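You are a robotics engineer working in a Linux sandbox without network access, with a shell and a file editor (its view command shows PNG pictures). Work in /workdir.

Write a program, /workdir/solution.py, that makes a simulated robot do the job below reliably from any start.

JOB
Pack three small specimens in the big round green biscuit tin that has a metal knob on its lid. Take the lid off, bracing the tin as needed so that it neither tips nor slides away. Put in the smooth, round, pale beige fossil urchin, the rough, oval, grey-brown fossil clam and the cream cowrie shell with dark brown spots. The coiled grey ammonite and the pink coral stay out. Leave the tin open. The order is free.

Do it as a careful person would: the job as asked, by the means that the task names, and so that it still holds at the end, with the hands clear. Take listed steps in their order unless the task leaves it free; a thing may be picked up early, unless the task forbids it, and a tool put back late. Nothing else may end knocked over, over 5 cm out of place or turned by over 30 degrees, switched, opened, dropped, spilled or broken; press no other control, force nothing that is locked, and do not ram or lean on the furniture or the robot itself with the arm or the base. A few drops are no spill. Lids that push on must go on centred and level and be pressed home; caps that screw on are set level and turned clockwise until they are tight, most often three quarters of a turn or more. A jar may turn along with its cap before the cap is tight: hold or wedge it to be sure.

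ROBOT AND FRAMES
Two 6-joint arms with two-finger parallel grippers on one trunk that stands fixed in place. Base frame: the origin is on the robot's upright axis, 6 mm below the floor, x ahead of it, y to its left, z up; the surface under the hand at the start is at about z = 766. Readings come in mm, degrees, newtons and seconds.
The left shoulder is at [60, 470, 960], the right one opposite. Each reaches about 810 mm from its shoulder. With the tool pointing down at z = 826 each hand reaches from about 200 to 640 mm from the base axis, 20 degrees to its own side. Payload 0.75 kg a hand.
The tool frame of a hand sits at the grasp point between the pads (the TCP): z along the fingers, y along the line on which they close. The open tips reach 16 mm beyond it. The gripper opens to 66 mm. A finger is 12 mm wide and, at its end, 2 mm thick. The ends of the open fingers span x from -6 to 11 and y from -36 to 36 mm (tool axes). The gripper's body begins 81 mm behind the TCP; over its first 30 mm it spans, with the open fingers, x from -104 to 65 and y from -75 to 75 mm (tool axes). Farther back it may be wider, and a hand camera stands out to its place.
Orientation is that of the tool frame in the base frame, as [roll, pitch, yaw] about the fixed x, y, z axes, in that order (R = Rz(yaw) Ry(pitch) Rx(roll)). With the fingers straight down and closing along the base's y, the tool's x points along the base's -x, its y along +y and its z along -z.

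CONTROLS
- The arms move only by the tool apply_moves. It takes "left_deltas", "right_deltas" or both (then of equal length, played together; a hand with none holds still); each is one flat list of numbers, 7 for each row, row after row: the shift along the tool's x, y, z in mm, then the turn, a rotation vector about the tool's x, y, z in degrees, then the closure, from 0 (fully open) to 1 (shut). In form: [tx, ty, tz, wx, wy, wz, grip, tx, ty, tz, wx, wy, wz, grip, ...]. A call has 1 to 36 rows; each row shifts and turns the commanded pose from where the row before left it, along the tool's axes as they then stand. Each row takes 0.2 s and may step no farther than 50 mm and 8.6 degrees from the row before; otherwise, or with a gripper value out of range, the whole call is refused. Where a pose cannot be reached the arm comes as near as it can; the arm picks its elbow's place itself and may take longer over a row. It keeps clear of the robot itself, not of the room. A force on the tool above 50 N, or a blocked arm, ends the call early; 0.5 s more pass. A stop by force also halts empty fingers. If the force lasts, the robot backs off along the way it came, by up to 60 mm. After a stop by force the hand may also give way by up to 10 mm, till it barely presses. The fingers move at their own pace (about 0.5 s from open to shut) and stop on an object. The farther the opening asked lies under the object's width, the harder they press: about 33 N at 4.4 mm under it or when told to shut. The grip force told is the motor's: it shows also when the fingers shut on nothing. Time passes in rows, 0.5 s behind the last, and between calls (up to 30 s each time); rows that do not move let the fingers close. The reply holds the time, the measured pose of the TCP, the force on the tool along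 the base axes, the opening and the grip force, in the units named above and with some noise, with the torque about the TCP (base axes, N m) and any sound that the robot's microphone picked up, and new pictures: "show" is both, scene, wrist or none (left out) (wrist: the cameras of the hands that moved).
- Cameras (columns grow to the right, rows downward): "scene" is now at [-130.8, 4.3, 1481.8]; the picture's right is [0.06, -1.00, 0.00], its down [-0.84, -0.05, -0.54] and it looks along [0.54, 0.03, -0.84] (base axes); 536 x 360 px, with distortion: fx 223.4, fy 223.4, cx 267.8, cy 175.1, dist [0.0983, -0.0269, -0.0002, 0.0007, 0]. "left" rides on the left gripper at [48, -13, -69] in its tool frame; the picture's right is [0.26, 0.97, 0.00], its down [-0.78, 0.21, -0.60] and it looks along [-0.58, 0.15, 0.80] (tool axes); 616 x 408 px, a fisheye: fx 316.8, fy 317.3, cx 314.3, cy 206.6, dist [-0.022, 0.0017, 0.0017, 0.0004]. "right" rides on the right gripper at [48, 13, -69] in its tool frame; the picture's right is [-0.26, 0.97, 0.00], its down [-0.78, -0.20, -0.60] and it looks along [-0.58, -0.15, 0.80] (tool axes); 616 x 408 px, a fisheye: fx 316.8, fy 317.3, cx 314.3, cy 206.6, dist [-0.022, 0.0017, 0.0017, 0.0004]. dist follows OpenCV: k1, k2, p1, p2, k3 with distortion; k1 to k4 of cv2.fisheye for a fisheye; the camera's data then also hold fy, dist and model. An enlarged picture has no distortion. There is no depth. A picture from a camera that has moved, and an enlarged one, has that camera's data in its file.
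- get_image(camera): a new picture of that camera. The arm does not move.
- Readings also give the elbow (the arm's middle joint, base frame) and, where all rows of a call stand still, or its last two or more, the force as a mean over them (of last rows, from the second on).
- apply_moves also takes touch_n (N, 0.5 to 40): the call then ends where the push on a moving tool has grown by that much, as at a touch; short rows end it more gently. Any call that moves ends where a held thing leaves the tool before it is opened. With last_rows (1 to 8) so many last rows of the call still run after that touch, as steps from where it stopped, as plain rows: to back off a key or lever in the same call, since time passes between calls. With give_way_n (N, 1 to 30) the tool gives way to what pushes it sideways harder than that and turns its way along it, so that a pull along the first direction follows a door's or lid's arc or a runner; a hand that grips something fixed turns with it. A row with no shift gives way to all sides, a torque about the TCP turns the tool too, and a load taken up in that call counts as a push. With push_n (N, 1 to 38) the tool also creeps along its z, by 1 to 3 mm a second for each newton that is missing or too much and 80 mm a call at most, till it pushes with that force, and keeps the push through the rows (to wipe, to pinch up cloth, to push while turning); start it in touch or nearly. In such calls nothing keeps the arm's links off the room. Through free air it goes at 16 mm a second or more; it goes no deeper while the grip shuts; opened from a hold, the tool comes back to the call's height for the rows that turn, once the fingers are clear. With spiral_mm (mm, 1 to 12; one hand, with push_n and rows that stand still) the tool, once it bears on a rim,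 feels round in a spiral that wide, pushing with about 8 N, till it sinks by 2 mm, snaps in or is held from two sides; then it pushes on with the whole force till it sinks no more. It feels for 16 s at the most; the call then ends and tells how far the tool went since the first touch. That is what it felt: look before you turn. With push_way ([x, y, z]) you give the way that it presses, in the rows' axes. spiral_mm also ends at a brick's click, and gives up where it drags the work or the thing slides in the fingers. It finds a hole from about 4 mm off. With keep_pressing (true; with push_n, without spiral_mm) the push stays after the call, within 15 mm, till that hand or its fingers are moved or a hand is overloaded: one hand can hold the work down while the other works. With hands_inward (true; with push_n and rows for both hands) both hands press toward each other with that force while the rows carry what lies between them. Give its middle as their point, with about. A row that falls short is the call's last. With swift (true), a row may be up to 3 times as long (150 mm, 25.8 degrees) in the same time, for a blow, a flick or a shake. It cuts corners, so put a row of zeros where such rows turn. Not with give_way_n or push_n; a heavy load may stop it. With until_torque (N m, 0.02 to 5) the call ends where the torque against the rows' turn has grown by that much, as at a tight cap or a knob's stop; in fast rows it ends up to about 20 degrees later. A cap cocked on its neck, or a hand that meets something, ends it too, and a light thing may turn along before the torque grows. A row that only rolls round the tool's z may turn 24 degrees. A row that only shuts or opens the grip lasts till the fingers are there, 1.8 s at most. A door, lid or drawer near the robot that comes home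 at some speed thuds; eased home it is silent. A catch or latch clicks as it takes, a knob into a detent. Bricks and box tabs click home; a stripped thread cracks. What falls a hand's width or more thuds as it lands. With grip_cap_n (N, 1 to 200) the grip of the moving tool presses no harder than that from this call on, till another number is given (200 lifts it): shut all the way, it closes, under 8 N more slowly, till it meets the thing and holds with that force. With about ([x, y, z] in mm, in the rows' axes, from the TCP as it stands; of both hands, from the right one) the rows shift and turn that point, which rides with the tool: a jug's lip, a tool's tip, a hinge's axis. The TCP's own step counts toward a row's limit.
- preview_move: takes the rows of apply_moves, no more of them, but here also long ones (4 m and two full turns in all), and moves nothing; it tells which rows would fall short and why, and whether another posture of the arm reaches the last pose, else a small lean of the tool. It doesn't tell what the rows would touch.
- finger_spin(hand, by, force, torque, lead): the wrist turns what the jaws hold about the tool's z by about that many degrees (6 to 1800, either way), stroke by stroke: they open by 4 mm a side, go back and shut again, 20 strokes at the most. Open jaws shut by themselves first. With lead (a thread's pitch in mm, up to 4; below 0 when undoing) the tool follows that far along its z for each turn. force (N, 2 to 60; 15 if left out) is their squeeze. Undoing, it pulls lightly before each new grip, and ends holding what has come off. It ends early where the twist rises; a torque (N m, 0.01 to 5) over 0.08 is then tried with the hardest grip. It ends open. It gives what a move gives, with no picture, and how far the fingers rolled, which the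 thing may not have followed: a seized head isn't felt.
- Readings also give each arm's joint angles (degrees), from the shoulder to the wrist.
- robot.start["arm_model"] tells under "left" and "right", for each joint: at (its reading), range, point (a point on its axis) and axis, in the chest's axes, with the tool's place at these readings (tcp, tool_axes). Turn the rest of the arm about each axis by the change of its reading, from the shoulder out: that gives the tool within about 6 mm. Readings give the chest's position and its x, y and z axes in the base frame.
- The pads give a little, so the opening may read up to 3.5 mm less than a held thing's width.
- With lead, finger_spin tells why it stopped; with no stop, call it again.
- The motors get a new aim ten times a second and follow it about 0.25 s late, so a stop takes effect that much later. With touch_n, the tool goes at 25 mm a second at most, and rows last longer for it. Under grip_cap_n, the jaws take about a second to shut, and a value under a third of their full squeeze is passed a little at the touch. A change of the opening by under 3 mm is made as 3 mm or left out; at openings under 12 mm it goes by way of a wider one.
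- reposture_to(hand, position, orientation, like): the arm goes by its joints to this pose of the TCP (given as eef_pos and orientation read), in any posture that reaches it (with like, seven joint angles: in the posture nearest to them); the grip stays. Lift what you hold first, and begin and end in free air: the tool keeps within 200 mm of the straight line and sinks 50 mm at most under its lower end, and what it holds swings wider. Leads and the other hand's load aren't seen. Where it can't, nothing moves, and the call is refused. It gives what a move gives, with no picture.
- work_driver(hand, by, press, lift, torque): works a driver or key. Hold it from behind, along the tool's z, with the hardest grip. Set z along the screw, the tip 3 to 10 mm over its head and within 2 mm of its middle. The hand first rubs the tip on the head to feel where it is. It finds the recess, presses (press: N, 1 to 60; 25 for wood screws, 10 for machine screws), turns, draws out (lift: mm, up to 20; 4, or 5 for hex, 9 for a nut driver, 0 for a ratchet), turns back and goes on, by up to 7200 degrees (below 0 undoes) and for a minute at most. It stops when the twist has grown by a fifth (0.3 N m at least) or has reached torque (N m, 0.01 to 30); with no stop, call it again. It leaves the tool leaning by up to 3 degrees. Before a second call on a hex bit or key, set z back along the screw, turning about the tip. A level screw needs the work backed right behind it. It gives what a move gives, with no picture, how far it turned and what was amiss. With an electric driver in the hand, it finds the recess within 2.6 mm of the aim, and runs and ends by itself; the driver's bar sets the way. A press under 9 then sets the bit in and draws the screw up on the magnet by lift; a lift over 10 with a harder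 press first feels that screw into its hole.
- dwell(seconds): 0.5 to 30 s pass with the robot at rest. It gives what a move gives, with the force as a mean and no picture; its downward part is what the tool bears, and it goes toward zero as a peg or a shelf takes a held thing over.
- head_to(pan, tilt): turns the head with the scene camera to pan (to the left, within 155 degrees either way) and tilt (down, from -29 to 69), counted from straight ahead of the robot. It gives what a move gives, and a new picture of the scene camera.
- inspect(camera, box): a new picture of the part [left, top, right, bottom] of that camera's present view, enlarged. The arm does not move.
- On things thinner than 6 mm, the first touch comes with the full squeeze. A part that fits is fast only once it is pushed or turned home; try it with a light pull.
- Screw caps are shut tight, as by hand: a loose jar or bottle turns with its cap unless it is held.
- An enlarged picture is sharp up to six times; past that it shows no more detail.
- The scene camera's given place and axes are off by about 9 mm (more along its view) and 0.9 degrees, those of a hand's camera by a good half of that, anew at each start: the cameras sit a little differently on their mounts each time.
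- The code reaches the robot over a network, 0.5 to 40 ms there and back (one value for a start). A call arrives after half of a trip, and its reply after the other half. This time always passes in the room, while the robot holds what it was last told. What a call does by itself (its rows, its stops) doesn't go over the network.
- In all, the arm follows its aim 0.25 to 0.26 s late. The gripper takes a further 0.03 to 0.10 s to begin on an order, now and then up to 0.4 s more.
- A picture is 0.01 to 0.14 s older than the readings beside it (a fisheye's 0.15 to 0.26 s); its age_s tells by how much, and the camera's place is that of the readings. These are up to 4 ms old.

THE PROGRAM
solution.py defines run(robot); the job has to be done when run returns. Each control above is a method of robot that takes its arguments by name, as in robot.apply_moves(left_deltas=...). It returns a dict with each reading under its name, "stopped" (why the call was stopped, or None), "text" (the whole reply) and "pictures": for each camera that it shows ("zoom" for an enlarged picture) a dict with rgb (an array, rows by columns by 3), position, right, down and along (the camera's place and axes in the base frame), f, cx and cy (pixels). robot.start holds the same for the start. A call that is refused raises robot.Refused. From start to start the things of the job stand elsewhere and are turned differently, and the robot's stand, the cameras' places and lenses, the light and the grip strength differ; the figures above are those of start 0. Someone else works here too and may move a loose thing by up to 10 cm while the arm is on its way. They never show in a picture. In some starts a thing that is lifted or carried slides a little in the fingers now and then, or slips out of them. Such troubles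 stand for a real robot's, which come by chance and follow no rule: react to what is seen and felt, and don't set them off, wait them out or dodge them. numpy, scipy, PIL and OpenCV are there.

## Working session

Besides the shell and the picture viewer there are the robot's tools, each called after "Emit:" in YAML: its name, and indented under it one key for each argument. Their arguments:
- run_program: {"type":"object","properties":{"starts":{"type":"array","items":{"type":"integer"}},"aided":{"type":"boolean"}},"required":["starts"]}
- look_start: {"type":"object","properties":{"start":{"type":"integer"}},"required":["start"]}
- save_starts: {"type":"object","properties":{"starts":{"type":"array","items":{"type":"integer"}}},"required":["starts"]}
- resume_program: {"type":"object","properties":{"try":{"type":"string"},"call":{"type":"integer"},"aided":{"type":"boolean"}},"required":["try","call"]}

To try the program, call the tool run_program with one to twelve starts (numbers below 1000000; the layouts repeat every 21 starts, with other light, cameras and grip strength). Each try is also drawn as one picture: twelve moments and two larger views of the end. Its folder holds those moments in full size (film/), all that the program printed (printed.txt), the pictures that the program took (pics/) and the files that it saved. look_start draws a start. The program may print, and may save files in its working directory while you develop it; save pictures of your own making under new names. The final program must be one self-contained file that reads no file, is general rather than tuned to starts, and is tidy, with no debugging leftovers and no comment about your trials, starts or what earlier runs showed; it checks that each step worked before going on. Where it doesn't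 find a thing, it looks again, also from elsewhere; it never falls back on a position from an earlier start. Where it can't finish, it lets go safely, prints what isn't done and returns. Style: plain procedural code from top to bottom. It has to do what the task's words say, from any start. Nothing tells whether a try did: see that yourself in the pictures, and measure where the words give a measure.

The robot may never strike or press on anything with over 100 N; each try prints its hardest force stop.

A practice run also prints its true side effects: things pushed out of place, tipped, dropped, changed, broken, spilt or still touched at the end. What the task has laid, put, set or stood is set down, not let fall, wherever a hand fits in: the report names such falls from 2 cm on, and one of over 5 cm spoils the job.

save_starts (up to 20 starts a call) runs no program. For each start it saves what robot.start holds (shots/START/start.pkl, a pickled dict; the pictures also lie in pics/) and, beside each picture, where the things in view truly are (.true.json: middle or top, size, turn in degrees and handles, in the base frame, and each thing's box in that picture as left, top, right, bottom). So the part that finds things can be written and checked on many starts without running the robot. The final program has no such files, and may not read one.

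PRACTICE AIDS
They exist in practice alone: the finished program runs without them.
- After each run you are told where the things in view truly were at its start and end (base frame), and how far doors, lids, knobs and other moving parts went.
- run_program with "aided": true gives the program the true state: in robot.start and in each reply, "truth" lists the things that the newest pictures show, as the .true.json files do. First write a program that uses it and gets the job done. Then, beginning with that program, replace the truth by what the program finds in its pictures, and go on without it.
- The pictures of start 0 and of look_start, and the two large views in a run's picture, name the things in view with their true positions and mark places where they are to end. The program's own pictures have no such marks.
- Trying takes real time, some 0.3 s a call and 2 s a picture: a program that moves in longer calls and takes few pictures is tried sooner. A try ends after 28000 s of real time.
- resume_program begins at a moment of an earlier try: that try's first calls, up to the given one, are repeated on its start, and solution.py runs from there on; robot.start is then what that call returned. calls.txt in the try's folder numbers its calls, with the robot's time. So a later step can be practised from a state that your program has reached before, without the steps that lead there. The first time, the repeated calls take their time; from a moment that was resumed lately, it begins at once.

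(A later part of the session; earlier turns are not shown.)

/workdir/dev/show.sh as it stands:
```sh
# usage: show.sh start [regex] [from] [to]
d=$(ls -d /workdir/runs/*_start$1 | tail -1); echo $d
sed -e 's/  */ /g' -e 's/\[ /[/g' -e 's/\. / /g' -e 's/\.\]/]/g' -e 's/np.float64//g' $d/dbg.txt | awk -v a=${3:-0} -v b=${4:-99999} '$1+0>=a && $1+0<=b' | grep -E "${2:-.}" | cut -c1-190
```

Emit:
run_program:
  starts: [3]
  aided: true

```text
start 3: the program ran to its end; ended at 248 s after 160 calls; force stops 0; side effects: none; picture: runs/008_start3/film.png
truly, at the start (base frame, mm): round tin middle [543.0, 84.0, 812.0], turned -86.0 degrees; fossil urchin middle [373.0, -69.0, 786.0], turned 169.0 degrees; fossil clam middle [317.0, 67.0, 782.0], turned 133.0 degrees; cowrie shell middle [392.0, 189.0, 783.0], turned -11.0 degrees; lid middle [543.0, 84.0, 858.0], turned -86.0 degrees; door bolt middle [426.0, -404.0, 1042.0], slid to 0.0 (shut 0.0, open 18.0); pink coral middle [650.0, -92.0, 796.0], turned -56.0 degrees; specimen dish middle [649.0, -90.0, 785.0], turned -86.0 degrees
truly, at the end (base frame, mm): round tin middle [541.0, 83.0, 812.0], turned -86.0 degrees; fossil urchin middle [527.0, 43.0, 790.0], turned 178.0 degrees; fossil clam middle [531.0, 101.0, 786.0], turned -69.0 degrees; cowrie shell middle [578.0, 44.0, 787.0], turned -52.0 degrees; door bolt middle [426.0, -404.0, 1042.0], slid to 0.0 (shut 0.0, open 18.0); lid middle [504.0, 289.0, 786.0], turned -69.0 degrees
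truly, parts that move: door bolt slides from 0 (shut) to 18 (open) mm: 0 at the start, 0 to 0 on the way, 0 at the end; right table drawer slides from 0 (shut) to 290 (open) mm: 0 at the start, 0 to 0 on the way, 0 at the end; specimen scale tare button slides from 0 (shut) to 2 (open) mm: -0 at the start, -0 to -0 on the way, -0 at the end; ink pad lid turns from 0 (shut) to 172 (open) degrees: 172 at the start, 172 to 172 on the way, 172 at the end
Done.
```

```bash
cd /workdir; bash dev/show.sh 3 "FAIL|!!|grip|over|pack|plan|choices|expected|Error|foot|miss 3" | head -90
```

```text
/workdir/runs/008_start3
 25 lid plan ((47.39752928472542), 'left', (12.4152641394442), array([504.7, 297.4])) 109.04 33.33
 27 see left urchin FAIL sc 0.30 vis 0.00 sur 0.0 res 0.00 err [-2.7 0.5 -4.4] size [2.3 -0.5 1.6] yaw -19 desk -5.7
 27 see left cowrie FAIL sc 0.89 vis 1.00 sur 1.3 res 1.30 err [-8.9 -0.6 -6.1] size [-4.9 -0.4 -0.8] yaw 17 desk -5.7
 32 move l t20 [541 92 898 12 -0 0] off [-0.2 -0.7 1 0.2 0.1 -0 ] F [6 -6 7] g 66.00 | lid [0 -4 29] foot 71 tilt 0
 34 move l t22 [545 90 874 12 -0 0] off [-0.6 0.3 0.7 -0.1 0.1 -0.2] F [-2 0 5] g 66.00 | lid [-1 -6 5] foot 71 tilt 0
 35 see left shut tin FAIL sc 0.73 vis 0.33 sur 0.0 res 0.00 err [1.3 6.4] r,h [97.4 86.1] desk -6.7
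 35 miss 3 [-0.8 0.3 0.4]
 36 grip l 0.00 -> 20.10 27.40
 37 !! None ['heard: pop']
 37 move l t26 [546 90 918 13 -0 -0] off [-0.7 0.1 -3.7 -0.5 -0.2 0.1] F [-30 22 -8] g 20.10 | lid [-1 -6 4] foot 111 tilt 0
 38 move l t28 [546 90 923 13 -0 -0] off [0.3 0.7 -3.3 -0.4 -0.2 0.1] F [31 -23 3] g 20.10 | lid [-1 -7 4] foot 116 tilt 0
 39 move l t32 [505 297 861 13 -0 -0] off [-2.9 -1.9 -0.5 -0.2 -0.3 0.3] F [0 -1 5] g 20.10 | lid [-1 -6 4] foot 56 tilt 1
 40 move l t33 [505 297 831 13 -0 -0] off [-0.9 0.2 0.6 -0.1 -0.4 -0.2] F [4 -3 6] g 20.10 | lid [-1 -6 4] foot 27 tilt 0
 41 move l t35 [505 297 815 13 -0 -0] off [-1.2 -0.5 -0.2 -0.1 -0.2 0.2] F [1 0 5] g 20.10 | lid [-1 -7 4] foot 11 tilt 0
 42 move l t36 [505 297 809 13 -0 -0] off [-1.2 -1 0.1 -0.1 -0.2 0.1] F [5 -2 5] g 20.10 | lid [-1 -6 4] foot 5 tilt 0
 43 move l t38 [505 297 804 13 -0 -0] off [-2 -1.1 -0.1 -0.2 -0.2 0.1] F [3 -1 5] g 20.10 | lid [-2 -6 4] foot 0 tilt 0
 44 move l t39 [505 297 799 13 -0 -0] off [-0.3 -1.8 3.2 0.3 -0.2 0.6] F [-0 -2 10] g 20.10 | lid [-1 -6 3] foot 0 tilt 0
 45 move l t40 [505 297 795 13 -0 -0] off [-0.1 -1.8 7 0.4 -0.2 0.6] F [-4 1 15] g 20.10 | lid [-1 -6 3] foot 0 tilt 0
 47 grip l 32.10 -> 32.20 0.00
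 49 grip l 66.00 -> 66.00 0.10
 52 choices [((0.6), 'urchin', 'left'), ((8.5), 'urchin', 'right'), ((1.2), 'clam', 'left'), ((10.0), 'clam', 'right'), ((0.1), 'cowrie', 'left')]
 54 grasp plan 0.78 59.98
 55 grip l 59.98 -> 60.10 0.00
 60 move l t68 [390 195 818 -0 0 43] off [-0.9 -0.1 0.4 -0.2 0 -0.2] F [-1 1 4] g 60.10 | shell [-3 -6 35] foot 0 tilt 0
 61 see left tin FAIL sc 0.65 vis 0.24 sur 0.0 res 0.00 err [1.1 7.9] r,h [97.6 85.3] desk -7.4
 62 move l t70 [389 195 782 -0 0 43] off [0.8 -1.7 0.7 0.2 0.1 -0.2] F [4 -5 6] g 60.10 | shell [-2 -5 0] foot 0 tilt 0
 63 miss 3 [0.6 1.8 0.6]
 64 grip l 0.00 -> 36.00 27.20
 64 expected ((38.36741484588166), (0.52377018618041))
 65 move l t75 [389 194 902 0 0 43] off [-0.4 2.5 -2.2 -0.3 0.3 0.1] F [-0 1 -10] g 36.00 | shell [-3 -5 1] foot 116 tilt 0
 66 move l t78 [457 159 912 0 0 0] off [0.1 -1.5 -1.9 -0.4 -0.3 0.4] F [-20 13 -4] g 36.00 | shell [-6 -6 1] foot 126 tilt 1
 67 see left rim FAIL sc 0.59 vis 0.18 sur 0.0 res 0.00 err [0.9 8.2] r,h [97.6 85.3] desk -7.5
 67 packing cowrie q 14.68 worth 14.43 [54 -9 -0]
 68 move l t86 [581 51 902 23 0 1] off [0.6 -0.1 0.7 -0.1 0.3 0.2] F [-23 20 -2] g 35.30 | shell [-4 -8 -0] foot 110 tilt 22
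 69 see left rim FAIL sc 0.67 vis 0.26 sur 0.0 res 0.00 err [0.9 8.2] r,h [97.6 85.3] desk -7.5
 70 move l t87 [581 51 882 23 0 1] off [0.2 0.4 -1.6 -0.5 0.3 0 ] F [32 -26 1] g 35.30 | shell [-5 -9 1] foot 88 tilt 22
 71 move l t89 [581 51 817 23 0 1] off [0.4 -0.2 7.4 0.5 -0 -0.2] F [1 -1 5] g 35.30 | shell [-7 -9 0] foot 32 tilt 23
 72 move l t91 [581 51 801 23 0 1] off [0.5 -0 8.6 0.8 -0.3 -0.3] F [7 -6 6] g 35.30 | shell [-7 -8 1] foot 17 tilt 23
 73 move l t93 [581 51 795 23 0 1] off [1.4 -0.3 9.1 1 -0.2 -0.3] F [-27 23 2] g 35.30 | shell [-7 -8 1] foot 11 tilt 23
 74 move l t94 [581 51 790 23 0 1] off [1.1 0.5 8.3 0.6 -0 -0.4] F [-28 23 1] g 35.30 | shell [-7 -9 2] foot 6 tilt 23
 75 move l t96 [581 51 785 23 0 1] off [2 -0.9 10.4 1.1 -0.1 -0.3] F [-22 18 3] g 35.30 | shell [-7 -8 1] foot 2 tilt 24
 76 move l t97 [581 51 781 23 0 1] off [2.2 -1.2 12.3 1.1 0.1 -0.2] F [-22 18 4] g 35.30 | shell [-7 -8 2] foot 0 tilt 24
 77 move l t99 [581 51 777 23 0 1] off [3.3 -2.8 16.3 1.6 0 -0.2] F [-10 8 6] g 35.30 | shell [-7 -9 1] foot 0 tilt 24
 77 over 6.31
 79 grip l 47.30 -> 47.40 0.00
 81 grip l 66.00 -> 66.00 0.10
 83 choices [((0.6), 'urchin', 'left'), ((8.5), 'urchin', 'right'), ((1.2), 'clam', 'left'), ((10.0), 'clam', 'right')]
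 85 grasp plan 0.59 66.00
 86 grip l 66.00 -> 66.00 0.10
 90 see left tin FAIL sc 0.68 vis 0.25 sur 0.0 res 0.00 err [1.6 4.6] r,h [97.5 86.2] desk -8.6
 91 move l t122 [369 -64 819 12 7 30] off [0.8 -0 1.1 0.3 -0 -0.2] F [-13 21 2] g 66.00 | urchin [3 -3 34] foot 0 tilt 0
 93 move l t124 [377 -68 785 12 7 29] off [-0.9 1.6 -2.2 0.1 -0.1 -0 ] F [-14 25 4] g 66.00 | urchin [0 -3 -3] foot 0 tilt 0
 94 move l t125 [377 -68 785 12 7 29] off [-0.2 0.3 -2.2 0.1 -0.1 0 ] F [-18 30 3] g 66.00 | urchin [1 -3 -4] foot 0 tilt 0
 95 move l t126 [377 -68 785 12 7 29] off [-0.2 0.3 -2.2 0.1 -0.1 0 ] F [-17 29 4] g 66.00 | urchin [1 -3 -4] foot 0 tilt 0
 96 move l t128 [377 -68 785 12 7 29] off [0.7 -0.4 -2.2 -0.4 0.1 -0.1] F [-18 30 4] g 66.00 | urchin [3 -3 -4] foot 0 tilt 0
 97 miss 3 [0.2 0.1 -3 ]
 98 move l t129 [376 -68 785 12 7 29] off [1.4 -0.5 -2.5 -0.4 0.1 0.2] F [17 -31 -6] g 66.00 | urchin [3 -3 -4] foot 0 tilt 0
 99 move l t131 [376 -68 785 12 7 29] off [1.4 0.5 2.7 -0.1 -0.1 0.2] F [18 -32 -5] g 66.00 | urchin [4 -4 1] foot 0 tilt 0
100 move l t132 [376 -68 785 12 7 29] off [0.6 0.9 1.1 -0.1 -0.1 0.2] F [19 -32 -6] g 66.00 | urchin [3 -4 -0] foot 0 tilt 0
101 miss 3 [0.2 -1.1 0.7]
102 grip l 0.00 -> 44.30 27.20
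102 expected ((45.7098450996889), (0.04181927163454471))
103 move l t136 [361 -58 902 12 7 30] off [-0.1 0.4 -2.4 -0 0 -0.1] F [-1 3 -11] g 44.30 | urchin [2 -3 -0] foot 112 tilt 0
104 move l t140 [458 156 912 0 0 0] off [-1.2 -1 1.4 0 -0.2 0.1] F [18 -15 -3] g 44.30 | urchin [0 -3 -0] foot 120 tilt 14
105 see left rim FAIL sc 0.60 vis 0.22 sur 0.0 res 0.00 err [1.4 4.7] r,h [97.4 86.1] desk -8.4
105 packing urchin q 13.81 worth 13.81 [9 36 0]
106 move l t150 [574 112 902 10 8 87] off [0.1 -1.4 0.4 0 -0.6 -0 ] F [-30 21 -7] g 44.00 | urchin [8 -1 -3] foot 112 tilt 9
107 see left rim FAIL sc 0.64 vis 0.22 sur 0.0 res 0.00 err [1.4 4.7] r,h [97.4 86.1] desk -8.4
108 move l t151 [574 112 882 10 8 87] off [-1.1 -1.3 -3.1 -0.3 -0.3 0 ] F [36 -25 0] g 44.00 | urchin [8 -1 -2] foot 89 tilt 8
109 move l t152 [574 112 882 10 8 87] off [-0 -0.1 -0.8 -0.1 -0.4 -0 ] F [34 -26 -0] g 44.00 | urchin [8 -2 -2] foot 92 tilt 9
110 move l t154 [574 112 817 8 8 87] off [1.4 -0.9 4.9 0.5 -0.1 0.2] F [6 -4 5] g 44.00 | urchin [8 -2 -3] foot 33 tilt 8
111 move l t156 [574 112 801 8 8 87] off [-0.4 0 0.6 0.2 -0.2 0 ] F [10 -8 2] g 44.00 | urchin [7 -3 -3] foot 14 tilt 7
112 move l t157 [574 112 795 8 8 87] off [1 -1.2 6.1 0.8 -0.3 0.1] F [-21 16 2] g 44.00 | urchin [7 -2 -2] foot 13 tilt 8
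112 over 14.13
113 move l t163 [458 156 912 0 0 0] off [-1.6 1.3 4.1 0.6 0.1 0.5] F [19 -16 -2] g 43.70 | urchin [-1 -3 -0] foot 123 tilt 13
114 see left rim FAIL sc 0.61 vis 0.21 sur 0.0 res 0.00 err [1.4 4.7] r,h [97.4 86.1] desk -8.4
114 packing urchin q 13.87 worth 13.64 [0 -36 0]
115 move l t170 [525 60 902 11 -16 3] off [0.8 -0.1 -2.4 -0.1 0.3 -0 ] F [-31 21 -7] g 43.70 | urchin [0 -5 1] foot 106 tilt 13
116 see left rim FAIL sc 0.61 vis 0.20 sur 0.0 res 0.00 err [1.4 4.7] r,h [97.4 86.1] desk -8.4
117 move l t172 [525 60 882 9 -16 3] off [0.9 0.3 -0 -0.1 0.2 0 ] F [-27 19 -4] g 43.70 | urchin [-1 -5 1] foot 89 tilt 13
118 move l t174 [525 60 817 9 -16 3] off [0.7 0.4 3.1 0.1 0.3 -0.1] F [8 -5 5] g 43.10 | urchin [-6 -5 2] foot 27 tilt 12
119 move l t176 [525 60 801 9 -16 3] off [0.3 0.4 0.7 0.1 0.2 0.3] F [9 -6 3] g 43.10 | urchin [-7 -5 2] foot 9 tilt 13
120 move l t177 [525 60 795 9 -16 3] off [0.7 0.2 3 0.3 0.2 0.1] F [6 -4 5] g 43.10 | urchin [-6 -5 2] foot 6 tilt 13
121 move l t178 [525 60 790 9 -16 3] off [2.1 -1.3 3.4 0.5 0.2 0.1] F [-31 22 2] g 43.10 | urchin [-6 -6 2] foot 1 tilt 12
122 move l t180 [525 60 785 9 -16 3] off [3.4 -2.4 8 1.2 0.2 -0.1] F [26 -18 10] g 43.10 | urchin [-6 -6 2] foot 1 tilt 12
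122 over 6.01
124 grip l 55.10 -> 55.20 0.10
126 grip l 66.00 -> 66.00 0.00
128 choices [((1.2), 'clam', 'left'), ((10.0), 'clam', 'right')]
```

```bash
cd /workdir; ls; ls dev; wc -l dev/c*.py dev/dbg.py; cat dev/mk.sh dev/show.sh; ls runs runs/008_start3
```

```text
dev
pics
runs
shots
solution.py
start0
a1.py
a2.py
a3.py
a3b.py
c1_geom.py
c2_move.py
c3_cam.py
c4_outline.py
c5_find.py
c6_plan.py
c7_job.py
core.py
dbg.py
e1.py
e2.py
e3.py
jl.py
lib0.py
mk.sh
mont.py
newjob.py
obs.pkl
p0.py
show.sh
t1.py
t2.py
tab.py
   187 dev/c1_geom.py
   126 dev/c2_move.py
   108 dev/c3_cam.py
   201 dev/c4_outline.py
   177 dev/c5_find.py
   160 dev/c6_plan.py
   266 dev/c7_job.py
  1225 dev/core.py
    77 dev/dbg.py
  2527 total
cd /workdir/dev; cat c1_geom.py c2_move.py c3_cam.py c4_outline.py c5_find.py c6_plan.py c7_job.py > core.py; cat core.py dbg.py > ../solution.py; python3 -c "import ast;ast.parse(open('/workdir/solution.py').read())"
# usage: show.sh start [regex] [from] [to]
d=$(ls -d /workdir/runs/*_start$1 | tail -1); echo $d
sed -e 's/  */ /g' -e 's/\[ /[/g' -e 's/\. / /g' -e 's/\.\]/]/g' -e 's/np.float64//g' $d/dbg.txt | awk -v a=${3:-0} -v b=${4:-99999} '$1+0>=a && $1+0<=b' | grep -E "${2:-.}" | cut -c1-190
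runs:
002_start1
004_start0
005_start0
005_start20
005_start3
006_start0
007_start1
007_start11
007_start17
007_start18
007_start21
007_start4
008_start3

runs/008_start3:
calls.txt
dbg.txt
film
film.png
log.pkl
looks.pkl
pics
printed.txt
room1.png
solution.py
views0.png
views1.png
```

```bash
cd /workdir/dev; cat c1_geom.py c2_move.py
```

```text
"""Open the round green biscuit tin and pack the urchin, the clam and the cowrie in it.

Lengths are in mm, angles in degrees.  An "aim" is a true pose of a hand: [x, y, z, tilt, lean, spin], with the
tool tilted away from its shoulder, leant sideways and spun about its own axis.  One Kalman filter, fed with
outlines traced in the pictures, holds the desk's height, the things, and the errors of the arms and cameras.
"""
import cv2
import numpy as np
from scipy.ndimage import map_coordinates
from scipy.optimize import minimize
from scipy.spatial.transform import Rotation

SHOULDER = {"left": np.array([60.0, 470.0, 960.0]), "right": np.array([60.0, -470.0, 960.0])}
UPPER_ARM, UPPER_ARM_BEND, FOREARM, HAND = 305.87, 11.23, 300.0, 199.7
JOINT_LOW = np.array([-170.0, -100.0, 16.0, -85.0, -100.0, -172.0])
JOINT_HIGH = np.array([170.0, 69.8, 172.0, 85.0, 123.0, 172.0])
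JOINT_PLAY = np.array([0.15, 1.3, 0.45, 0.15, 0.3, 0.3])
JOINT_NOISE = np.array([0.08, 0.1, 0.2, 0.2, 0.2, 0.2])
TOOL_DOWN = np.diag([-1.0, 1.0, -1.0])
TOOL_AHEAD = np.array([[0.0, 0.0, 1.0], [0.0, 1.0, 0.0], [-1.0, 0.0, 0.0]])
UP = np.array([0.0, 0.0, 1.0])
FULL_OPENING = 66.0
TRAVEL_HEIGHT = 140.0
TIP_OUTLINE = np.array([[17.4, 39.5, -15.0], [8.7, 32.6, 15.8], [-1.2, 32.6, 15.8], [-10.5, 34.9, -15.0]])


# ---------------------------------------------------------------- geometry and kinematics

def unit(v):
    return v / np.linalg.norm(v, axis=-1, keepdims=True)


def turn(x=0.0, y=0.0, z=0.0):
    """Rotation matrix of a rotation vector in degrees."""
    return cv2.Rodrigues(np.radians(np.array([x, y, z], float)))[0]


def circle(count):
    angle = np.arange(count) * 2 * np.pi / count
    return np.c_[np.cos(angle), np.sin(angle)]


def ring(radius, z, count=96):
    return np.c_[radius * circle(count), np.full(count, z)]


def bearing(v):
    return np.degrees(np.arctan2(v[1], v[0]))


def apart(a, b):
    """Distance seen from above."""
    return np.linalg.norm(np.asarray(a)[..., :2] - np.asarray(b)[..., :2], axis=-1)


def wrap(angle, period=360.0):
    return (angle + period / 2) % period - period / 2


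def forward(hand, q):
    waist = turn(z=q[0])
    forearm = waist @ turn(y=q[1] + q[2] - 90)
    axes = forearm @ turn(x=q[3]) @ turn(y=q[4]) @ turn(x=q[5]) @ TOOL_AHEAD
    elbow = SHOULDER[hand] + waist @ turn(y=q[1] + UPPER_ARM_BEND) @ UP * UPPER_ARM
    return elbow + FOREARM * forearm[:, 0] + HAND * axes[:, 2], axes


def inverse(hand, place, axes, damping=0.1):
    """Joint angles for a tool pose; the damping keeps the forearm from rolling over when the wrist is straight."""
    along = axes[:, 2]
    for _ in range(2):
        wrist = place - HAND * along - SHOULDER[hand]
        span = np.clip(np.linalg.norm(wrist), 50.0, UPPER_ARM + FOREARM - 1e-6)
        lift = np.arccos((span ** 2 + UPPER_ARM ** 2 - FOREARM ** 2) / (2 * span * UPPER_ARM))
        bend = np.arccos((span ** 2 - UPPER_ARM ** 2 - FOREARM ** 2) / (2 * UPPER_ARM * FOREARM))
        shoulder = 90 - UPPER_ARM_BEND - np.degrees(lift + np.arctan2(wrist[2], np.hypot(wrist[0], wrist[1])))
        elbow = UPPER_ARM_BEND + np.degrees(bend)
        forearm = turn(z=bearing(wrist)) @ turn(y=shoulder + elbow - 90)
        t = forearm.T @ axes[:, 2]
        roll = np.arctan2(-t[1] * t[2], t[2] ** 2 + damping ** 2)
        pitch = np.degrees(np.arctan2(t[1] * np.sin(roll) - t[2] * np.cos(roll), t[0]))
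        flange = forearm @ turn(x=np.degrees(roll)) @ turn(y=pitch)
        along = flange[:, 0]
    spin = bearing((flange.T @ axes[:, 1])[1:])
    return np.array([bearing(wrist), shoulder, elbow, np.degrees(roll), pitch, spin])


def aim_axes(hand, aim):
    return turn(z=bearing(aim[:3] - SHOULDER[hand])) @ turn(y=-aim[3]) @ turn(x=aim[4]) @ turn(z=aim[5]) @ TOOL_DOWN


def aim_of(hand, place, axes):
    local = turn(z=-bearing(place - SHOULDER[hand])) @ axes @ TOOL_DOWN
    return np.r_[place, Rotation.from_matrix(local).as_euler("YXZ", degrees=True) * [-1, 1, 1]]


def read_pose(reply, hand):
    axes = Rotation.from_euler("xyz", reply[hand + "_orientation"], degrees=True).as_matrix()
    return np.array(reply[hand + "_eef_pos"], float), axes


def read_joints(reply, hand):
    return inverse(hand, *read_pose(reply, hand), damping=0.005)


# ---------------------------------------------------------------- the filter

def believe(job, name, mean, spread):
    """Start a block of unknowns in the filter, or start it anew."""
    if name not in job["slots"]:
        job["slots"][name] = len(job["x"]) + np.arange(len(mean))
        job["x"] = np.pad(job["x"], (0, len(mean)))
        job["cov"] = np.pad(job["cov"], (0, len(mean)))
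    slots = job["slots"][name]
    job["x"][slots] = mean
    job["cov"][slots, :] = job["cov"][:, slots] = 0.0
    doubt(job, name, spread)


def doubt(job, name, spread):
    """Add uncertainty to the first unknowns of a block."""
    slots = job["slots"][name][:len(spread)]
    job["cov"][slots, slots] += np.square(spread)


def known(job, name, x=None):
    return (job["x"] if x is None else x)[job["slots"][name]]


def desk_height(job, x=None):
    return known(job, "desk", x)[0]


def fitted(job, names, misfit, noise, weight):
    """Robust iterated Kalman update: the new state and covariance, how surprising the step is, and what is left."""
    slots = np.concatenate([job["slots"][name] for name in names])
    prior, cross = job["x"], job["cov"][:, slots]
    cov = cross[slots]
    x = prior.copy()
    for tolerance in (30.0, 4.0, 1.5, 1.0):
        left = misfit(x)
        slope = np.array([misfit(x + 0.02 * step) - left for step in np.eye(len(x))[slots]]).T / 0.02
        trust = weight / noise ** 2 / (1 + (left / (tolerance * noise)) ** 2) ** 2 / len(left)
        information = slope.T @ (trust[:, None] * slope)
        gain = np.linalg.inv(np.eye(len(slots)) + information @ cov)
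        pull = gain @ slope.T @ (trust * (slope @ (x - prior)[slots] - left))
        x = prior + cross @ pull
    new_cov = job["cov"] - cross @ gain @ information @ cross.T
    return x, (new_cov + new_cov.T) / 2, float(np.sqrt(pull @ cov @ pull)), misfit(x)


def true_pose(job, hand, q, x=None):
    """Where the tool truly is at these joint readings: base shift and turn, joint offsets, tool shift and turn."""
    error = known(job, hand, x)
    place, axes = forward(hand, q + error[6:12])
    base = turn(*error[3:6])
    place = SHOULDER[hand] + error[:3] + base @ (place + axes @ error[12:15] - SHOULDER[hand])
    return place, base @ axes @ turn(*error[15:18])


def joints_for(job, hand, aim):
    """The joint readings at which the tool truly is at this aim."""
    error = known(job, hand)
    base = turn(*error[3:6])
    axes = base.T @ aim_axes(hand, aim) @ turn(*error[15:18]).T
    place = SHOULDER[hand] + base.T @ (aim[:3] - error[:3] - SHOULDER[hand]) - axes @ error[12:15]
    return inverse(hand, place, axes) - error[6:12]


def reachable(job, hand, aim, spare=1.0):
    q = joints_for(job, hand, aim)
    return bool(np.all(q > JOINT_LOW + spare * np.array([5, 5, 12, 25, 5, 4]))
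                and np.all(q < JOINT_HIGH - spare * np.array([5, 2.5, 10, 25, 5, 4])))


def hand_pose(job, hand):
    return true_pose(job, hand, read_joints(job["now"], hand))


def hand_aim(job, hand):
    return aim_of(hand, *hand_pose(job, hand))


def opening(job, hand):
    return job["now"][hand + "_grip_width"]


# ---------------------------------------------------------------- moving

def play(job, hand, steps, **options):
    """Play rows of shifts and turns; False if the call was cut short."""
    arm = job["arms"][hand]
    for first in range(0, len(steps), 36):
        rows = [float(v) for step in steps[first:first + 36] for v in (*step, arm["closure"])]
        reply = job["now"] = job["robot"].apply_moves(**{hand + "_deltas": rows}, **options)
        if reply["stopped"] or "out of reach" in reply["text"]:
            arm["command"] = read_pose(reply, hand)
            return False
    return True


def steps_to(arm, place, axes):
    """Rows that take the commanded pose on to this one."""
    old_place, old_axes = arm["command"]
    twist = np.degrees(Rotation.from_matrix(old_axes.T @ axes).as_rotvec())
    count = int(max(np.linalg.norm(place - old_place) / 48, np.linalg.norm(twist) / 8.3)) + 1
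    arm["command"] = (place, axes)
    return [np.r_[(old_axes @ turn(*twist * i / count)).T @ (place - old_place), twist] / count for i in range(count)]


def learn_lag(arm, way, lag, travel):
    """Update each joint's sag and friction from the lag that it was left with after moving this way."""
    for joint, cov in enumerate(arm["lag cov"]):
        row = np.array([1.0, way[joint]])
        extra = lag[joint] - row @ arm["lag"][joint]
        if travel[joint] > JOINT_NOISE[joint] or extra * way[joint] > 0:
            gain = cov @ row / (row @ cov @ row + JOINT_NOISE[joint] ** 2)
            arm["lag"][joint] += gain * np.clip(extra, -2, 2)
            cov -= np.outer(gain, row @ cov)
    arm["lag"] = np.c_[np.clip(arm["lag"][:, 0], -2.5, 2.5), np.clip(arm["lag"][:, 1], 0, 2 * JOINT_PLAY)]


def move(job, hand, *aims, pace=35.0, free=True):
    """Go through the aims at about pace mm a row, leading each joint by the lag that it has shown in free air."""
    arm = job["arms"][hand]
    corners = np.array([hand_aim(job, hand), *aims], float)
    legs = np.diff(corners, axis=0)
    lengths = np.maximum(np.linalg.norm(legs[:, :3], axis=1), 5 * np.linalg.norm(legs[:, 3:], axis=1))
    marks = np.r_[0, np.cumsum(lengths + 1e-6)]
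    count = int(marks[-1] / pace) + 3
    speeds = np.minimum(np.minimum(np.arange(1, count + 1) / 2, np.arange(count, 0, -1) ** 2 / 9), 1)
    q = turned = read_joints(job["now"], hand)
    way, steps = arm["way"], []
    for mark in marks[-1] * np.cumsum(speeds) / speeds.sum():
        goal = joints_for(job, hand, np.array([np.interp(mark, marks, column) for column in corners.T]))
        moving = abs(goal - q) > JOINT_NOISE
        turned = np.where(moving & (np.sign(goal - q) != way), q, turned)
        way, q = np.where(moving, np.sign(goal - q), way), np.where(moving, goal, q)
        command = np.clip(goal + arm["lag"][:, 0] + way * arm["lag"][:, 1], JOINT_LOW, JOINT_HIGH)
        steps += steps_to(arm, *forward(hand, command))
    arrived = play(job, hand, steps + [np.zeros(6)])
    arm["lag cov"][:, 0, 0] += (0.1 * JOINT_PLAY * (1 + min(marks[-1], 300) / 100)) ** 2
    if arrived and free:
        learn_lag(arm, way, command - read_joints(job["now"], hand), way * (read_joints(job["now"], hand) - turned))
    arm["way"] = way
    doubt(job, hand, np.full(3, 0.3 + min(marks[-1], 400) / 400))
    return arrived


def settle(job, hand, aim, within=1.5, pace=20.0):
    """Move to the aim and correct what is left over."""
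    for _ in range(4):
        if not move(job, hand, aim, pace=pace):
            return False
        if np.linalg.norm(hand_pose(job, hand)[0] - aim[:3]) < within:
            break
    return True


def relax(job, hand):
    """Take the push off a hand by commanding it to where it is."""
    arm = job["arms"][hand]
    command = np.clip(read_joints(job["now"], hand) + arm["lag"][:, 0], JOINT_LOW, JOINT_HIGH)
    arm["way"] = np.zeros(6)
    play(job, hand, steps_to(arm, *forward(hand, command)))


def set_opening(job, hand, width, **options):
    job["arms"][hand]["closure"] = float(np.clip(1 - width / FULL_OPENING, 0, 1))
    play(job, hand, [np.zeros(6)] * 4, **options)
    return opening(job, hand)


def raised(aim, by):
    return aim + np.r_[0, 0, by, 0, 0, 0]


def at_height(aim, z):
    return raised(aim, z - aim[2])


def backed(hand, aim, by):
    """The aim drawn back along the tool's own axis."""
    axes = aim_axes(hand, aim)
    return aim_of(hand, aim[:3] - by * axes[:, 2], axes)


def aim_with(hand, axes, point, offset):
    """The aim that brings a point of the tool frame, the offset, to a point in the room."""
    return aim_of(hand, point - axes @ offset, axes)


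def within_reach(job, hand, aim):
    """The aim, tilted outward by as much more as the arm needs to get there."""
    options = [aim + np.r_[0, 0, 0, more, 0, 0] for more in range(0, 50, 2)]
    return next((option for option in options if reachable(job, hand, option, 0.6)), aim)


def travel(job, hand, aim, pace=35.0):
    """Go to an aim by way of a height that clears the tin and all else on the desk."""
    here = hand_aim(job, hand)
    safe = desk_height(job) + TRAVEL_HEIGHT
    over = [within_reach(job, hand, at_height(end, safe)) for end in (here, aim) if end[2] < safe - 3]
    return move(job, hand, *over, aim, pace=pace)


def park(job, hand):
    """Draw the hand up and back toward its shoulder, out of the scene camera's sight of the work."""
    place = SHOULDER[hand] + turn(z=job["arms"][hand]["rest bearing"]) @ [300, 0, 190]
    if np.linalg.norm(hand_pose(job, hand)[0] - place) > 40:
        travel(job, hand, np.r_[place, 0, 0, 0])
```

```bash
cd /workdir/dev; cat c3_cam.py c4_outline.py
```

```text
# ---------------------------------------------------------------- cameras

def lens_factor(cam, r):
    terms = cam["dist"][:4] if cam["fisheye"] else cam["dist"][:2]
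    return 1 + sum(k * r ** (2 * i + 2) for i, k in enumerate(terms))


def to_pixels(cam, rays):
    """Pixels of rays given in the camera's own axes."""
    side = np.hypot(rays[..., 0], rays[..., 1]) + 1e-9
    r = np.arctan2(side, rays[..., 2])
    if not cam["fisheye"]:
        r = np.tan(np.minimum(r, 1.08))
    return rays[..., :2] * (r * lens_factor(cam, r) / side)[..., None] * cam["focal"] + cam["centre"]


def camera_pose(job, cam, x=None):
    """The camera's true place and axes."""
    if cam["by"] == "scene":
        error = known(job, "scene", x)
        return cam["place"] + cam["axes"] @ error[:3], cam["axes"] @ turn(*error[3:])
    place, axes = true_pose(job, cam["by"], cam["joints"], x)
    return place + axes @ (cam["place"] + job["arms"][cam["by"]]["mount"]), axes @ cam["axes"]


def project(job, cam, points):
    place, axes = camera_pose(job, cam)
    return to_pixels(cam, (points - place) @ axes)


def blot(mask, pixels, margin):
    """Clear the convex hull of these pixels, and a margin round it, from a mask."""
    hull = cv2.convexHull(np.clip(pixels, -5000, 5000).astype(np.int32))
    cv2.fillConvexPoly(mask, hull, 0)
    cv2.polylines(mask, [hull], True, 0, 2 * int(margin) + 1)


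def camera_of(job, by, picture):
    """A picture with its camera's data; a hand camera's place and axes are kept in the tool frame."""
    cam = {"by": by, "rgb": np.ascontiguousarray(picture["rgb"], np.uint8),
           "place": np.array(picture["position"], float),
           "axes": np.array([picture["right"], picture["down"], picture["along"]], float).T,
           "focal": np.array([picture["f"], picture.get("fy", picture["f"])], float),
           "centre": np.array([picture["cx"], picture["cy"]], float),
           "dist": picture.get("dist", ()), "fisheye": picture.get("model") == "fisheye"}
    cam["clear"] = np.pad(np.ones(np.array(cam["rgb"].shape[:2]) - 4, np.uint8), 2)
    if by != "scene":
        place, axes = read_pose(job["now"], by)
        cam.update(place=axes.T @ (cam["place"] - place), axes=axes.T @ cam["axes"], joints=read_joints(job["now"], by))
        rows, columns = np.indices(cam["clear"].shape)
        cam["clear"][np.hypot(columns - cam["centre"][0], rows - cam["centre"][1]) > 1.03 * cam["focal"][0]] = 0
        for part in (*fingers(opening(job, by)), *job["arms"][by]["load"]):
            blot(cam["clear"], to_pixels(cam, (part - cam["place"] - job["arms"][by]["mount"]) @ cam["axes"]), 5)
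    return cam


def snap(job, by):
    return camera_of(job, by, job["robot"].get_image(camera=by)["pictures"][by])


def zoom(job, point, reach):
    """An enlarged scene picture that shows about reach mm to all sides of a point."""
    cam = job["scene"]
    size = np.array(cam["rgb"].shape[1::-1])
    place, axes = camera_pose(job, cam)
    half = size * np.clip(reach * cam["focal"][0] / max((point - place) @ axes[:, 2], 1.0) / size[1], 1 / 16, 0.5)
    middle = np.clip(project(job, cam, point), half, size - half)
    box = [int(v) for v in np.r_[middle - half, middle + half]]
    return camera_of(job, "scene", job["robot"].inspect(camera="scene", box=box)["pictures"]["zoom"])


def fingers(width):
    """Points on the two fingers, in the tool frame."""
    z = np.linspace(16, -81, 15)
    levels = [-81, -55, -40, -15, 16]
    front, back = np.interp(z, levels, [21, 28, 27, 18, 9]), np.interp(z, levels, [-22, -22, -19, -11, -2])
    inner = np.full(len(z), width / 2)
    outer = inner + np.interp(z, levels, [26, 26, 25, 15, 2.5])
    finger = np.vstack([np.c_[x, y, z] for x in (front, back) for y in (inner, outer)])
    return finger, finger * [1, -1, 1]


def calibrate_mount(job, hand, cams):
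    """Find how far the hand camera sits from its given place, by where the open fingertips show."""
    share = np.linspace(0.15, 0.85, 10)[:, None]
    tips = [np.vstack([a + share * (b - a) for a, b in zip(line, line[1:])])
            for line in (TIP_OUTLINE, TIP_OUTLINE * [1, -1, 1])]
    cam, outward = cams[0], []
    for tip in tips:
        pixels = to_pixels(cam, (tip - cam["place"]) @ cam["axes"])
        normals = unit(np.gradient(pixels.reshape(3, -1, 2), axis=1).reshape(-1, 2))[:, ::-1] * [1, -1]
        outward.append(normals * np.sign(np.sum((pixels - pixels.mean(0)) * normals, axis=1))[:, None])
    points, outward = np.vstack(tips), np.vstack(outward)
    picture = cv2.GaussianBlur(np.mean([c["rgb"].max(axis=2) for c in cams], axis=0), (0, 0), 0.8)

    def contrast(shift, gap):
        pixels = to_pixels(cam, (points - cam["place"] - shift[..., None, :]) @ cam["axes"])
        outer, inner = (map_coordinates(picture, (pixels + side * outward).T[::-1], order=1).T for side in (gap, -gap))
        return np.arcsinh((outer - inner) / 15).mean(axis=-1)

    shifts = np.mgrid[-14:14.1:0.8, -12:12.1:0.8, -18:18.1:1.2].reshape(3, -1).T
    best = shifts[np.argmax(contrast(shifts, 2.5))]
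    simplex = best + np.vstack([np.zeros(3), 0.6 * np.eye(3)])
    fit = minimize(lambda shift: -contrast(shift, 1.2), best, method="Nelder-Mead", options={"initial_simplex": simplex})
    job["arms"][hand]["mount"] = fit.x
    return -fit.fun


# ---------------------------------------------------------------- shapes and their outlines

BALL = np.vstack([ring(np.cos(a), np.sin(a), 36) for a in np.radians(np.arange(-84, 85, 12))])
KNOB_RISE, LID_SKIRT, LID_OVERHANG = 15.0, 15.0, 3.0
SPECIMENS = {"urchin": (47.0, 43.5, 31.5), "clam": (55.5, 49.0, 24.0), "cowrie": (58.0, 37.0, 26.0)}
PEBBLES = (*SPECIMENS, "stranger")


def specimen_body(job, name, x=None):
    """Middle, half sizes and heading of a specimen, kept as [x, y, stretch cos, stretch sin, radius, half height]."""
    px, py, cos, sin, radius, half_height = known(job, name, x)
    stretch = np.hypot(cos, sin)
    middle = np.array([px, py, desk_height(job, x) + half_height])
    return middle, np.array([radius + stretch, radius - stretch, half_height]), bearing([cos, sin]) / 2


def lid_pose(job, x=None):
    """Middle of the lid's top and its axes; the lid is kept as a shift and a tilt from its seat on the tin."""
    px, py, _, height = known(job, "tin", x)
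    lid = known(job, "lid", x)
    return np.array([px, py, desk_height(job, x) + height + 1]) + lid[:3], turn(lid[3], lid[4])


def knob_place(job, x=None):
    top, axes = lid_pose(job, x)
    return top + axes @ known(job, "knob", x)[:3]


def shape_points(job, name, x=None):
    """Points whose convex hull is the named shape."""
    if name in PEBBLES:
        middle, half, heading = specimen_body(job, name, x)
        return middle + (BALL * half) @ turn(z=heading).T
    px, py, radius, height = known(job, "tin", x)
    foot = ring(radius, desk_height(job, x) + 1) + [px, py, 0]
    rim = foot + (height - 1) * UP
    if name in ("tin", "rim"):
        return rim if name == "rim" else np.vstack([foot, rim])
    top, axes = lid_pose(job, x)
    if name == "knob":
        r = known(job, "knob", x)[3]
        return knob_place(job, x) + np.vstack([ring(r - 2.2, 4), ring(r, 1), ring(r, -1), ring(r - 2.2, -4)]) @ axes.T
    radius += LID_OVERHANG
    lid = top + np.vstack([ring(radius - 2, 0), ring(radius, -2.5), ring(radius - 1, -LID_SKIRT)]) @ axes.T
    return lid if name == "lid" else np.vstack([foot, lid])


def shape_unknowns(name):
    if name in PEBBLES:
        return ["desk", name]
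    return ["desk", "tin"] + {"tin": [], "rim": [], "knob": ["lid", "knob"]}.get(name, ["lid"])


def tones(rgb, blur=1.0):
    """Log brightness and two log colour ratios."""
    logs = np.log(cv2.GaussianBlur(rgb.astype(np.float32), (0, 0), blur) + 8)
    return np.dstack([logs.mean(axis=2), 1.5 * (logs[..., 2] - logs[..., 0]), 2 * (logs[..., 1] - logs[..., 0])])


def resampled(cam, pixels):
    pixels = pixels.astype(np.float32)
    return (cv2.remap(cam["rgb"], pixels, None, cv2.INTER_LINEAR, borderMode=cv2.BORDER_REPLICATE),
            cv2.remap(cam["clear"], pixels, None, cv2.INTER_NEAREST))


def view_of(job, cam, points, margin):
    """The part of a picture round these points, as a pinhole camera that faces them would see it."""
    place, axes = camera_pose(job, cam)
    middle = (points.mean(axis=0) - place) @ axes
    distance = np.linalg.norm(middle)
    right = unit(np.cross([0, 1, 0], middle))
    facing = np.c_[right, np.cross(middle / distance, right), middle / distance]
    rays = (points - place) @ axes @ facing
    extent = distance * np.max(np.linalg.norm(rays[:, :2], axis=1) / np.maximum(rays[:, 2], 0.4 * distance))
    grain = max(distance / cam["focal"][0], 0.4, extent / 160)
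    half = int((1.2 * extent + margin) / grain) + 8
    grid = np.mgrid[-half:half + 1, -half:half + 1][::-1].transpose(1, 2, 0) * grain
    rgb, clear = resampled(cam, to_pixels(cam, np.dstack([grid, np.full(grid.shape[:2], distance)]) @ facing.T))
    return {"cam": cam, "facing": facing, "focal": distance / grain, "half": half, "grain": grain,
            "rgb": rgb, "clear": clear}


def in_view(job, view, points, x=None):
    place, axes = camera_pose(job, view["cam"], x)
    rays = (points - place) @ (axes @ view["facing"])
    return rays[:, :2] / np.maximum(rays[:, 2:], 5.0) * view["focal"] + view["half"]


def outline_of(pixels, count):
    """Evenly spaced points on the convex hull of some pixels, and the outward normals there."""
    hull = cv2.convexHull(pixels.astype(np.float32))[:, 0].astype(float)
    hull = np.vstack([hull, hull[:1]])
    marks = np.r_[0, np.cumsum(np.linalg.norm(np.diff(hull, axis=0), axis=1))]
    points = np.column_stack([np.interp(np.arange(count) * marks[-1] / count, marks, column) for column in hull.T])
    normals = unit(np.roll(points, -1, axis=0) - np.roll(points, 1, axis=0))[:, ::-1] * [1, -1]
    return points, normals * np.sign(np.sum((points - points.mean(axis=0)) * normals))


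def edge_maps(rgb, slack):
    """For 16 directions, how clearly an edge runs across each within slack pixels (0 to 1)."""
    picture = tones(rgb)
    gx, gy = cv2.Sobel(picture, -1, 1, 0) / 8, cv2.Sobel(picture, -1, 0, 1) / 8
    xx, xy, yy = (np.sum(a * b, axis=2) for a, b in ((gx, gx), (gx, gy), (gy, gy)))
    slopes = [np.sqrt(np.maximum(c * c * xx + 2 * c * s * xy + s * s * yy, 0)) for c, s in circle(32)[:16].tolist()]
    edges = [np.maximum(slopes[i] - slopes[i - 8], 0) for i in range(16)]
    disc = cv2.getStructuringElement(cv2.MORPH_ELLIPSE, (2 * slack + 1, 2 * slack + 1))
    return [cv2.dilate(edge / (edge + 0.03), disc) for edge in edges]


def outline_scores(edges, clear, offsets, normals):
    """For each pixel, how well the outline fits the visible edges when its middle lies there."""
    total, seen = np.zeros((2, *clear.shape), np.float32)
    for offset, normal in zip(np.round(offsets), normals):
        shift = np.array([[1, 0, -offset[0]], [0, 1, -offset[1]]])
        visible = cv2.warpAffine(clear, shift, clear.shape[::-1], flags=cv2.INTER_NEAREST)
        edge = edges[int(round(bearing(normal) / 11.25)) % 16]
        total += visible * cv2.warpAffine(edge, shift, clear.shape[::-1], flags=cv2.INTER_NEAREST)
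        seen += visible
    hidden = 0.25 * (len(offsets) - seen)
    return cv2.GaussianBlur((total + 0.3 * hidden) / (seen + hidden), (0, 0), 1.0)


def trace(view, points, normals, band):
    """Follow the strongest smooth edge within band pixels of an outline: its points, and which of them show."""
    offsets = np.arange(-band, band + 0.1, 0.33)
    grid = (points[:, None] + normals[:, None] * offsets[:, None]).astype(np.float32)
    picture = cv2.GaussianBlur(view["rgb"].astype(np.float32), (0, 0), 0.8)
    strip = cv2.remap(picture, grid, None, cv2.INTER_CUBIC, borderMode=cv2.BORDER_REPLICATE)
    change = np.gradient(strip, 0.33, axis=1) / (strip.mean(axis=1, keepdims=True) + 8)
    strength = np.sqrt(change.mean(axis=2) ** 2 + 12 * change.var(axis=2))
    clear = cv2.remap(view["clear"], grid, None, cv2.INTER_NEAREST) > 0
    visible = clear[:, abs(offsets) < 3].all(axis=1)
    gain = strength / (strength + 0.08) * clear * visible[:, None] - 0.1 * (offsets / band) ** 2
    bend = 0.1 * (offsets[:, None] - offsets) ** 2
    count, best, back = len(points), np.zeros(len(offsets)), []
    for i in range(2 * count):
        options = best - bend
        back.append(options.argmax(axis=1))
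        best = options.max(axis=1) + gain[i % count]
    k, path = best.argmax(), np.zeros(count, int)
    for i in range(2 * count - 1, count // 2 - 1, -1):
        path[i % count], k = k, back[i][k]
    each = np.arange(count)
    return grid[each, path].astype(float), visible & clear[each, path] & (strength[each, path] > 0.015)


def outside(pixels, points):
    """How far the points lie outside the convex hull of some pixels."""
    ways = circle(120).T
    return np.max(points @ ways - np.max(pixels @ ways, axis=0), axis=1)


def measure(job, cam, name, search, least=0.62):
    """Trace a shape within search mm of where it is expected and feed the filter; the view if it was found."""
    points = shape_points(job, name)
    view = view_of(job, cam, points, search)
    hide_behind_tin(job, view, name)
    grain, half = view["grain"], view["half"]
    outline, normals = outline_of(in_view(job, view, points), 96)
    band = max(4.0, 0.22 * min(np.ptp(outline, axis=0).mean() / 2, 45 / grain))
    scores = outline_scores(edge_maps(view["rgb"], int(band / 2.5) + 1), view["clear"], outline[::3] - half, normals[::3])
    scores[np.hypot(*(np.indices(scores.shape) - half)) > search / grain + 1] = 0
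    _, score, _, best = cv2.minMaxLoc(scores)
    edge, shows = trace(view, outline + best - half, normals, band)
    view.update(score=score, edge=edge, shows=shows)
    if score < least or shows.mean() < 0.35:
        return report(job, view, name, None)

    def misfit(x):
        return grain * outside(in_view(job, view, shape_points(job, name, x), x), edge[shows])

    noise = np.hypot(0.9, 0.7 * grain)
    unknowns = shape_unknowns(name) + [cam["by"]]
    before = job["cov"].copy()
    x, cov, surprise, left = fitted(job, unknowns, misfit, noise, 4 * shows.mean())
    view.update(surprise=surprise)
    if surprise > 5.5 and name != "knob":
        doubt(job, *((name, [40, 40, 4, 4]) if name in PEBBLES else ("lid" if name == "lid" else "tin", [40, 40])))
        x, cov, surprise, left = fitted(job, unknowns, misfit, noise, 4 * shows.mean())
        job["cov"] = before
    view.update(left=left)
    if surprise > 5.5 or np.mean(abs(left) < 1.5 * noise) < 0.65:
        return report(job, view, name, None)
    job["x"], job["cov"] = x, cov
    return report(job, view, name, view)


def hide_behind_tin(job, view, name):
    """Mark what the tin covers of a specimen's view as not seen."""
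    if name not in PEBBLES:
        return
    tin, eye, middle = known(job, "tin"), camera_pose(job, view["cam"])[0], known(job, name)
    if apart(middle, tin) < tin[2]:
        beyond = np.ones_like(view["clear"])
        blot(beyond, in_view(job, view, shape_points(job, "rim")), 0)
        if eye[2] > desk_height(job) + tin[3] + 40:
            view["clear"][beyond > 0] = 0
    elif (eye[:2] - middle[:2]) @ (tin[:2] - middle[:2]) > 0.3 * apart(middle, tin) ** 2:
        blot(view["clear"], in_view(job, view, shape_points(job, "tin")), 3)
```

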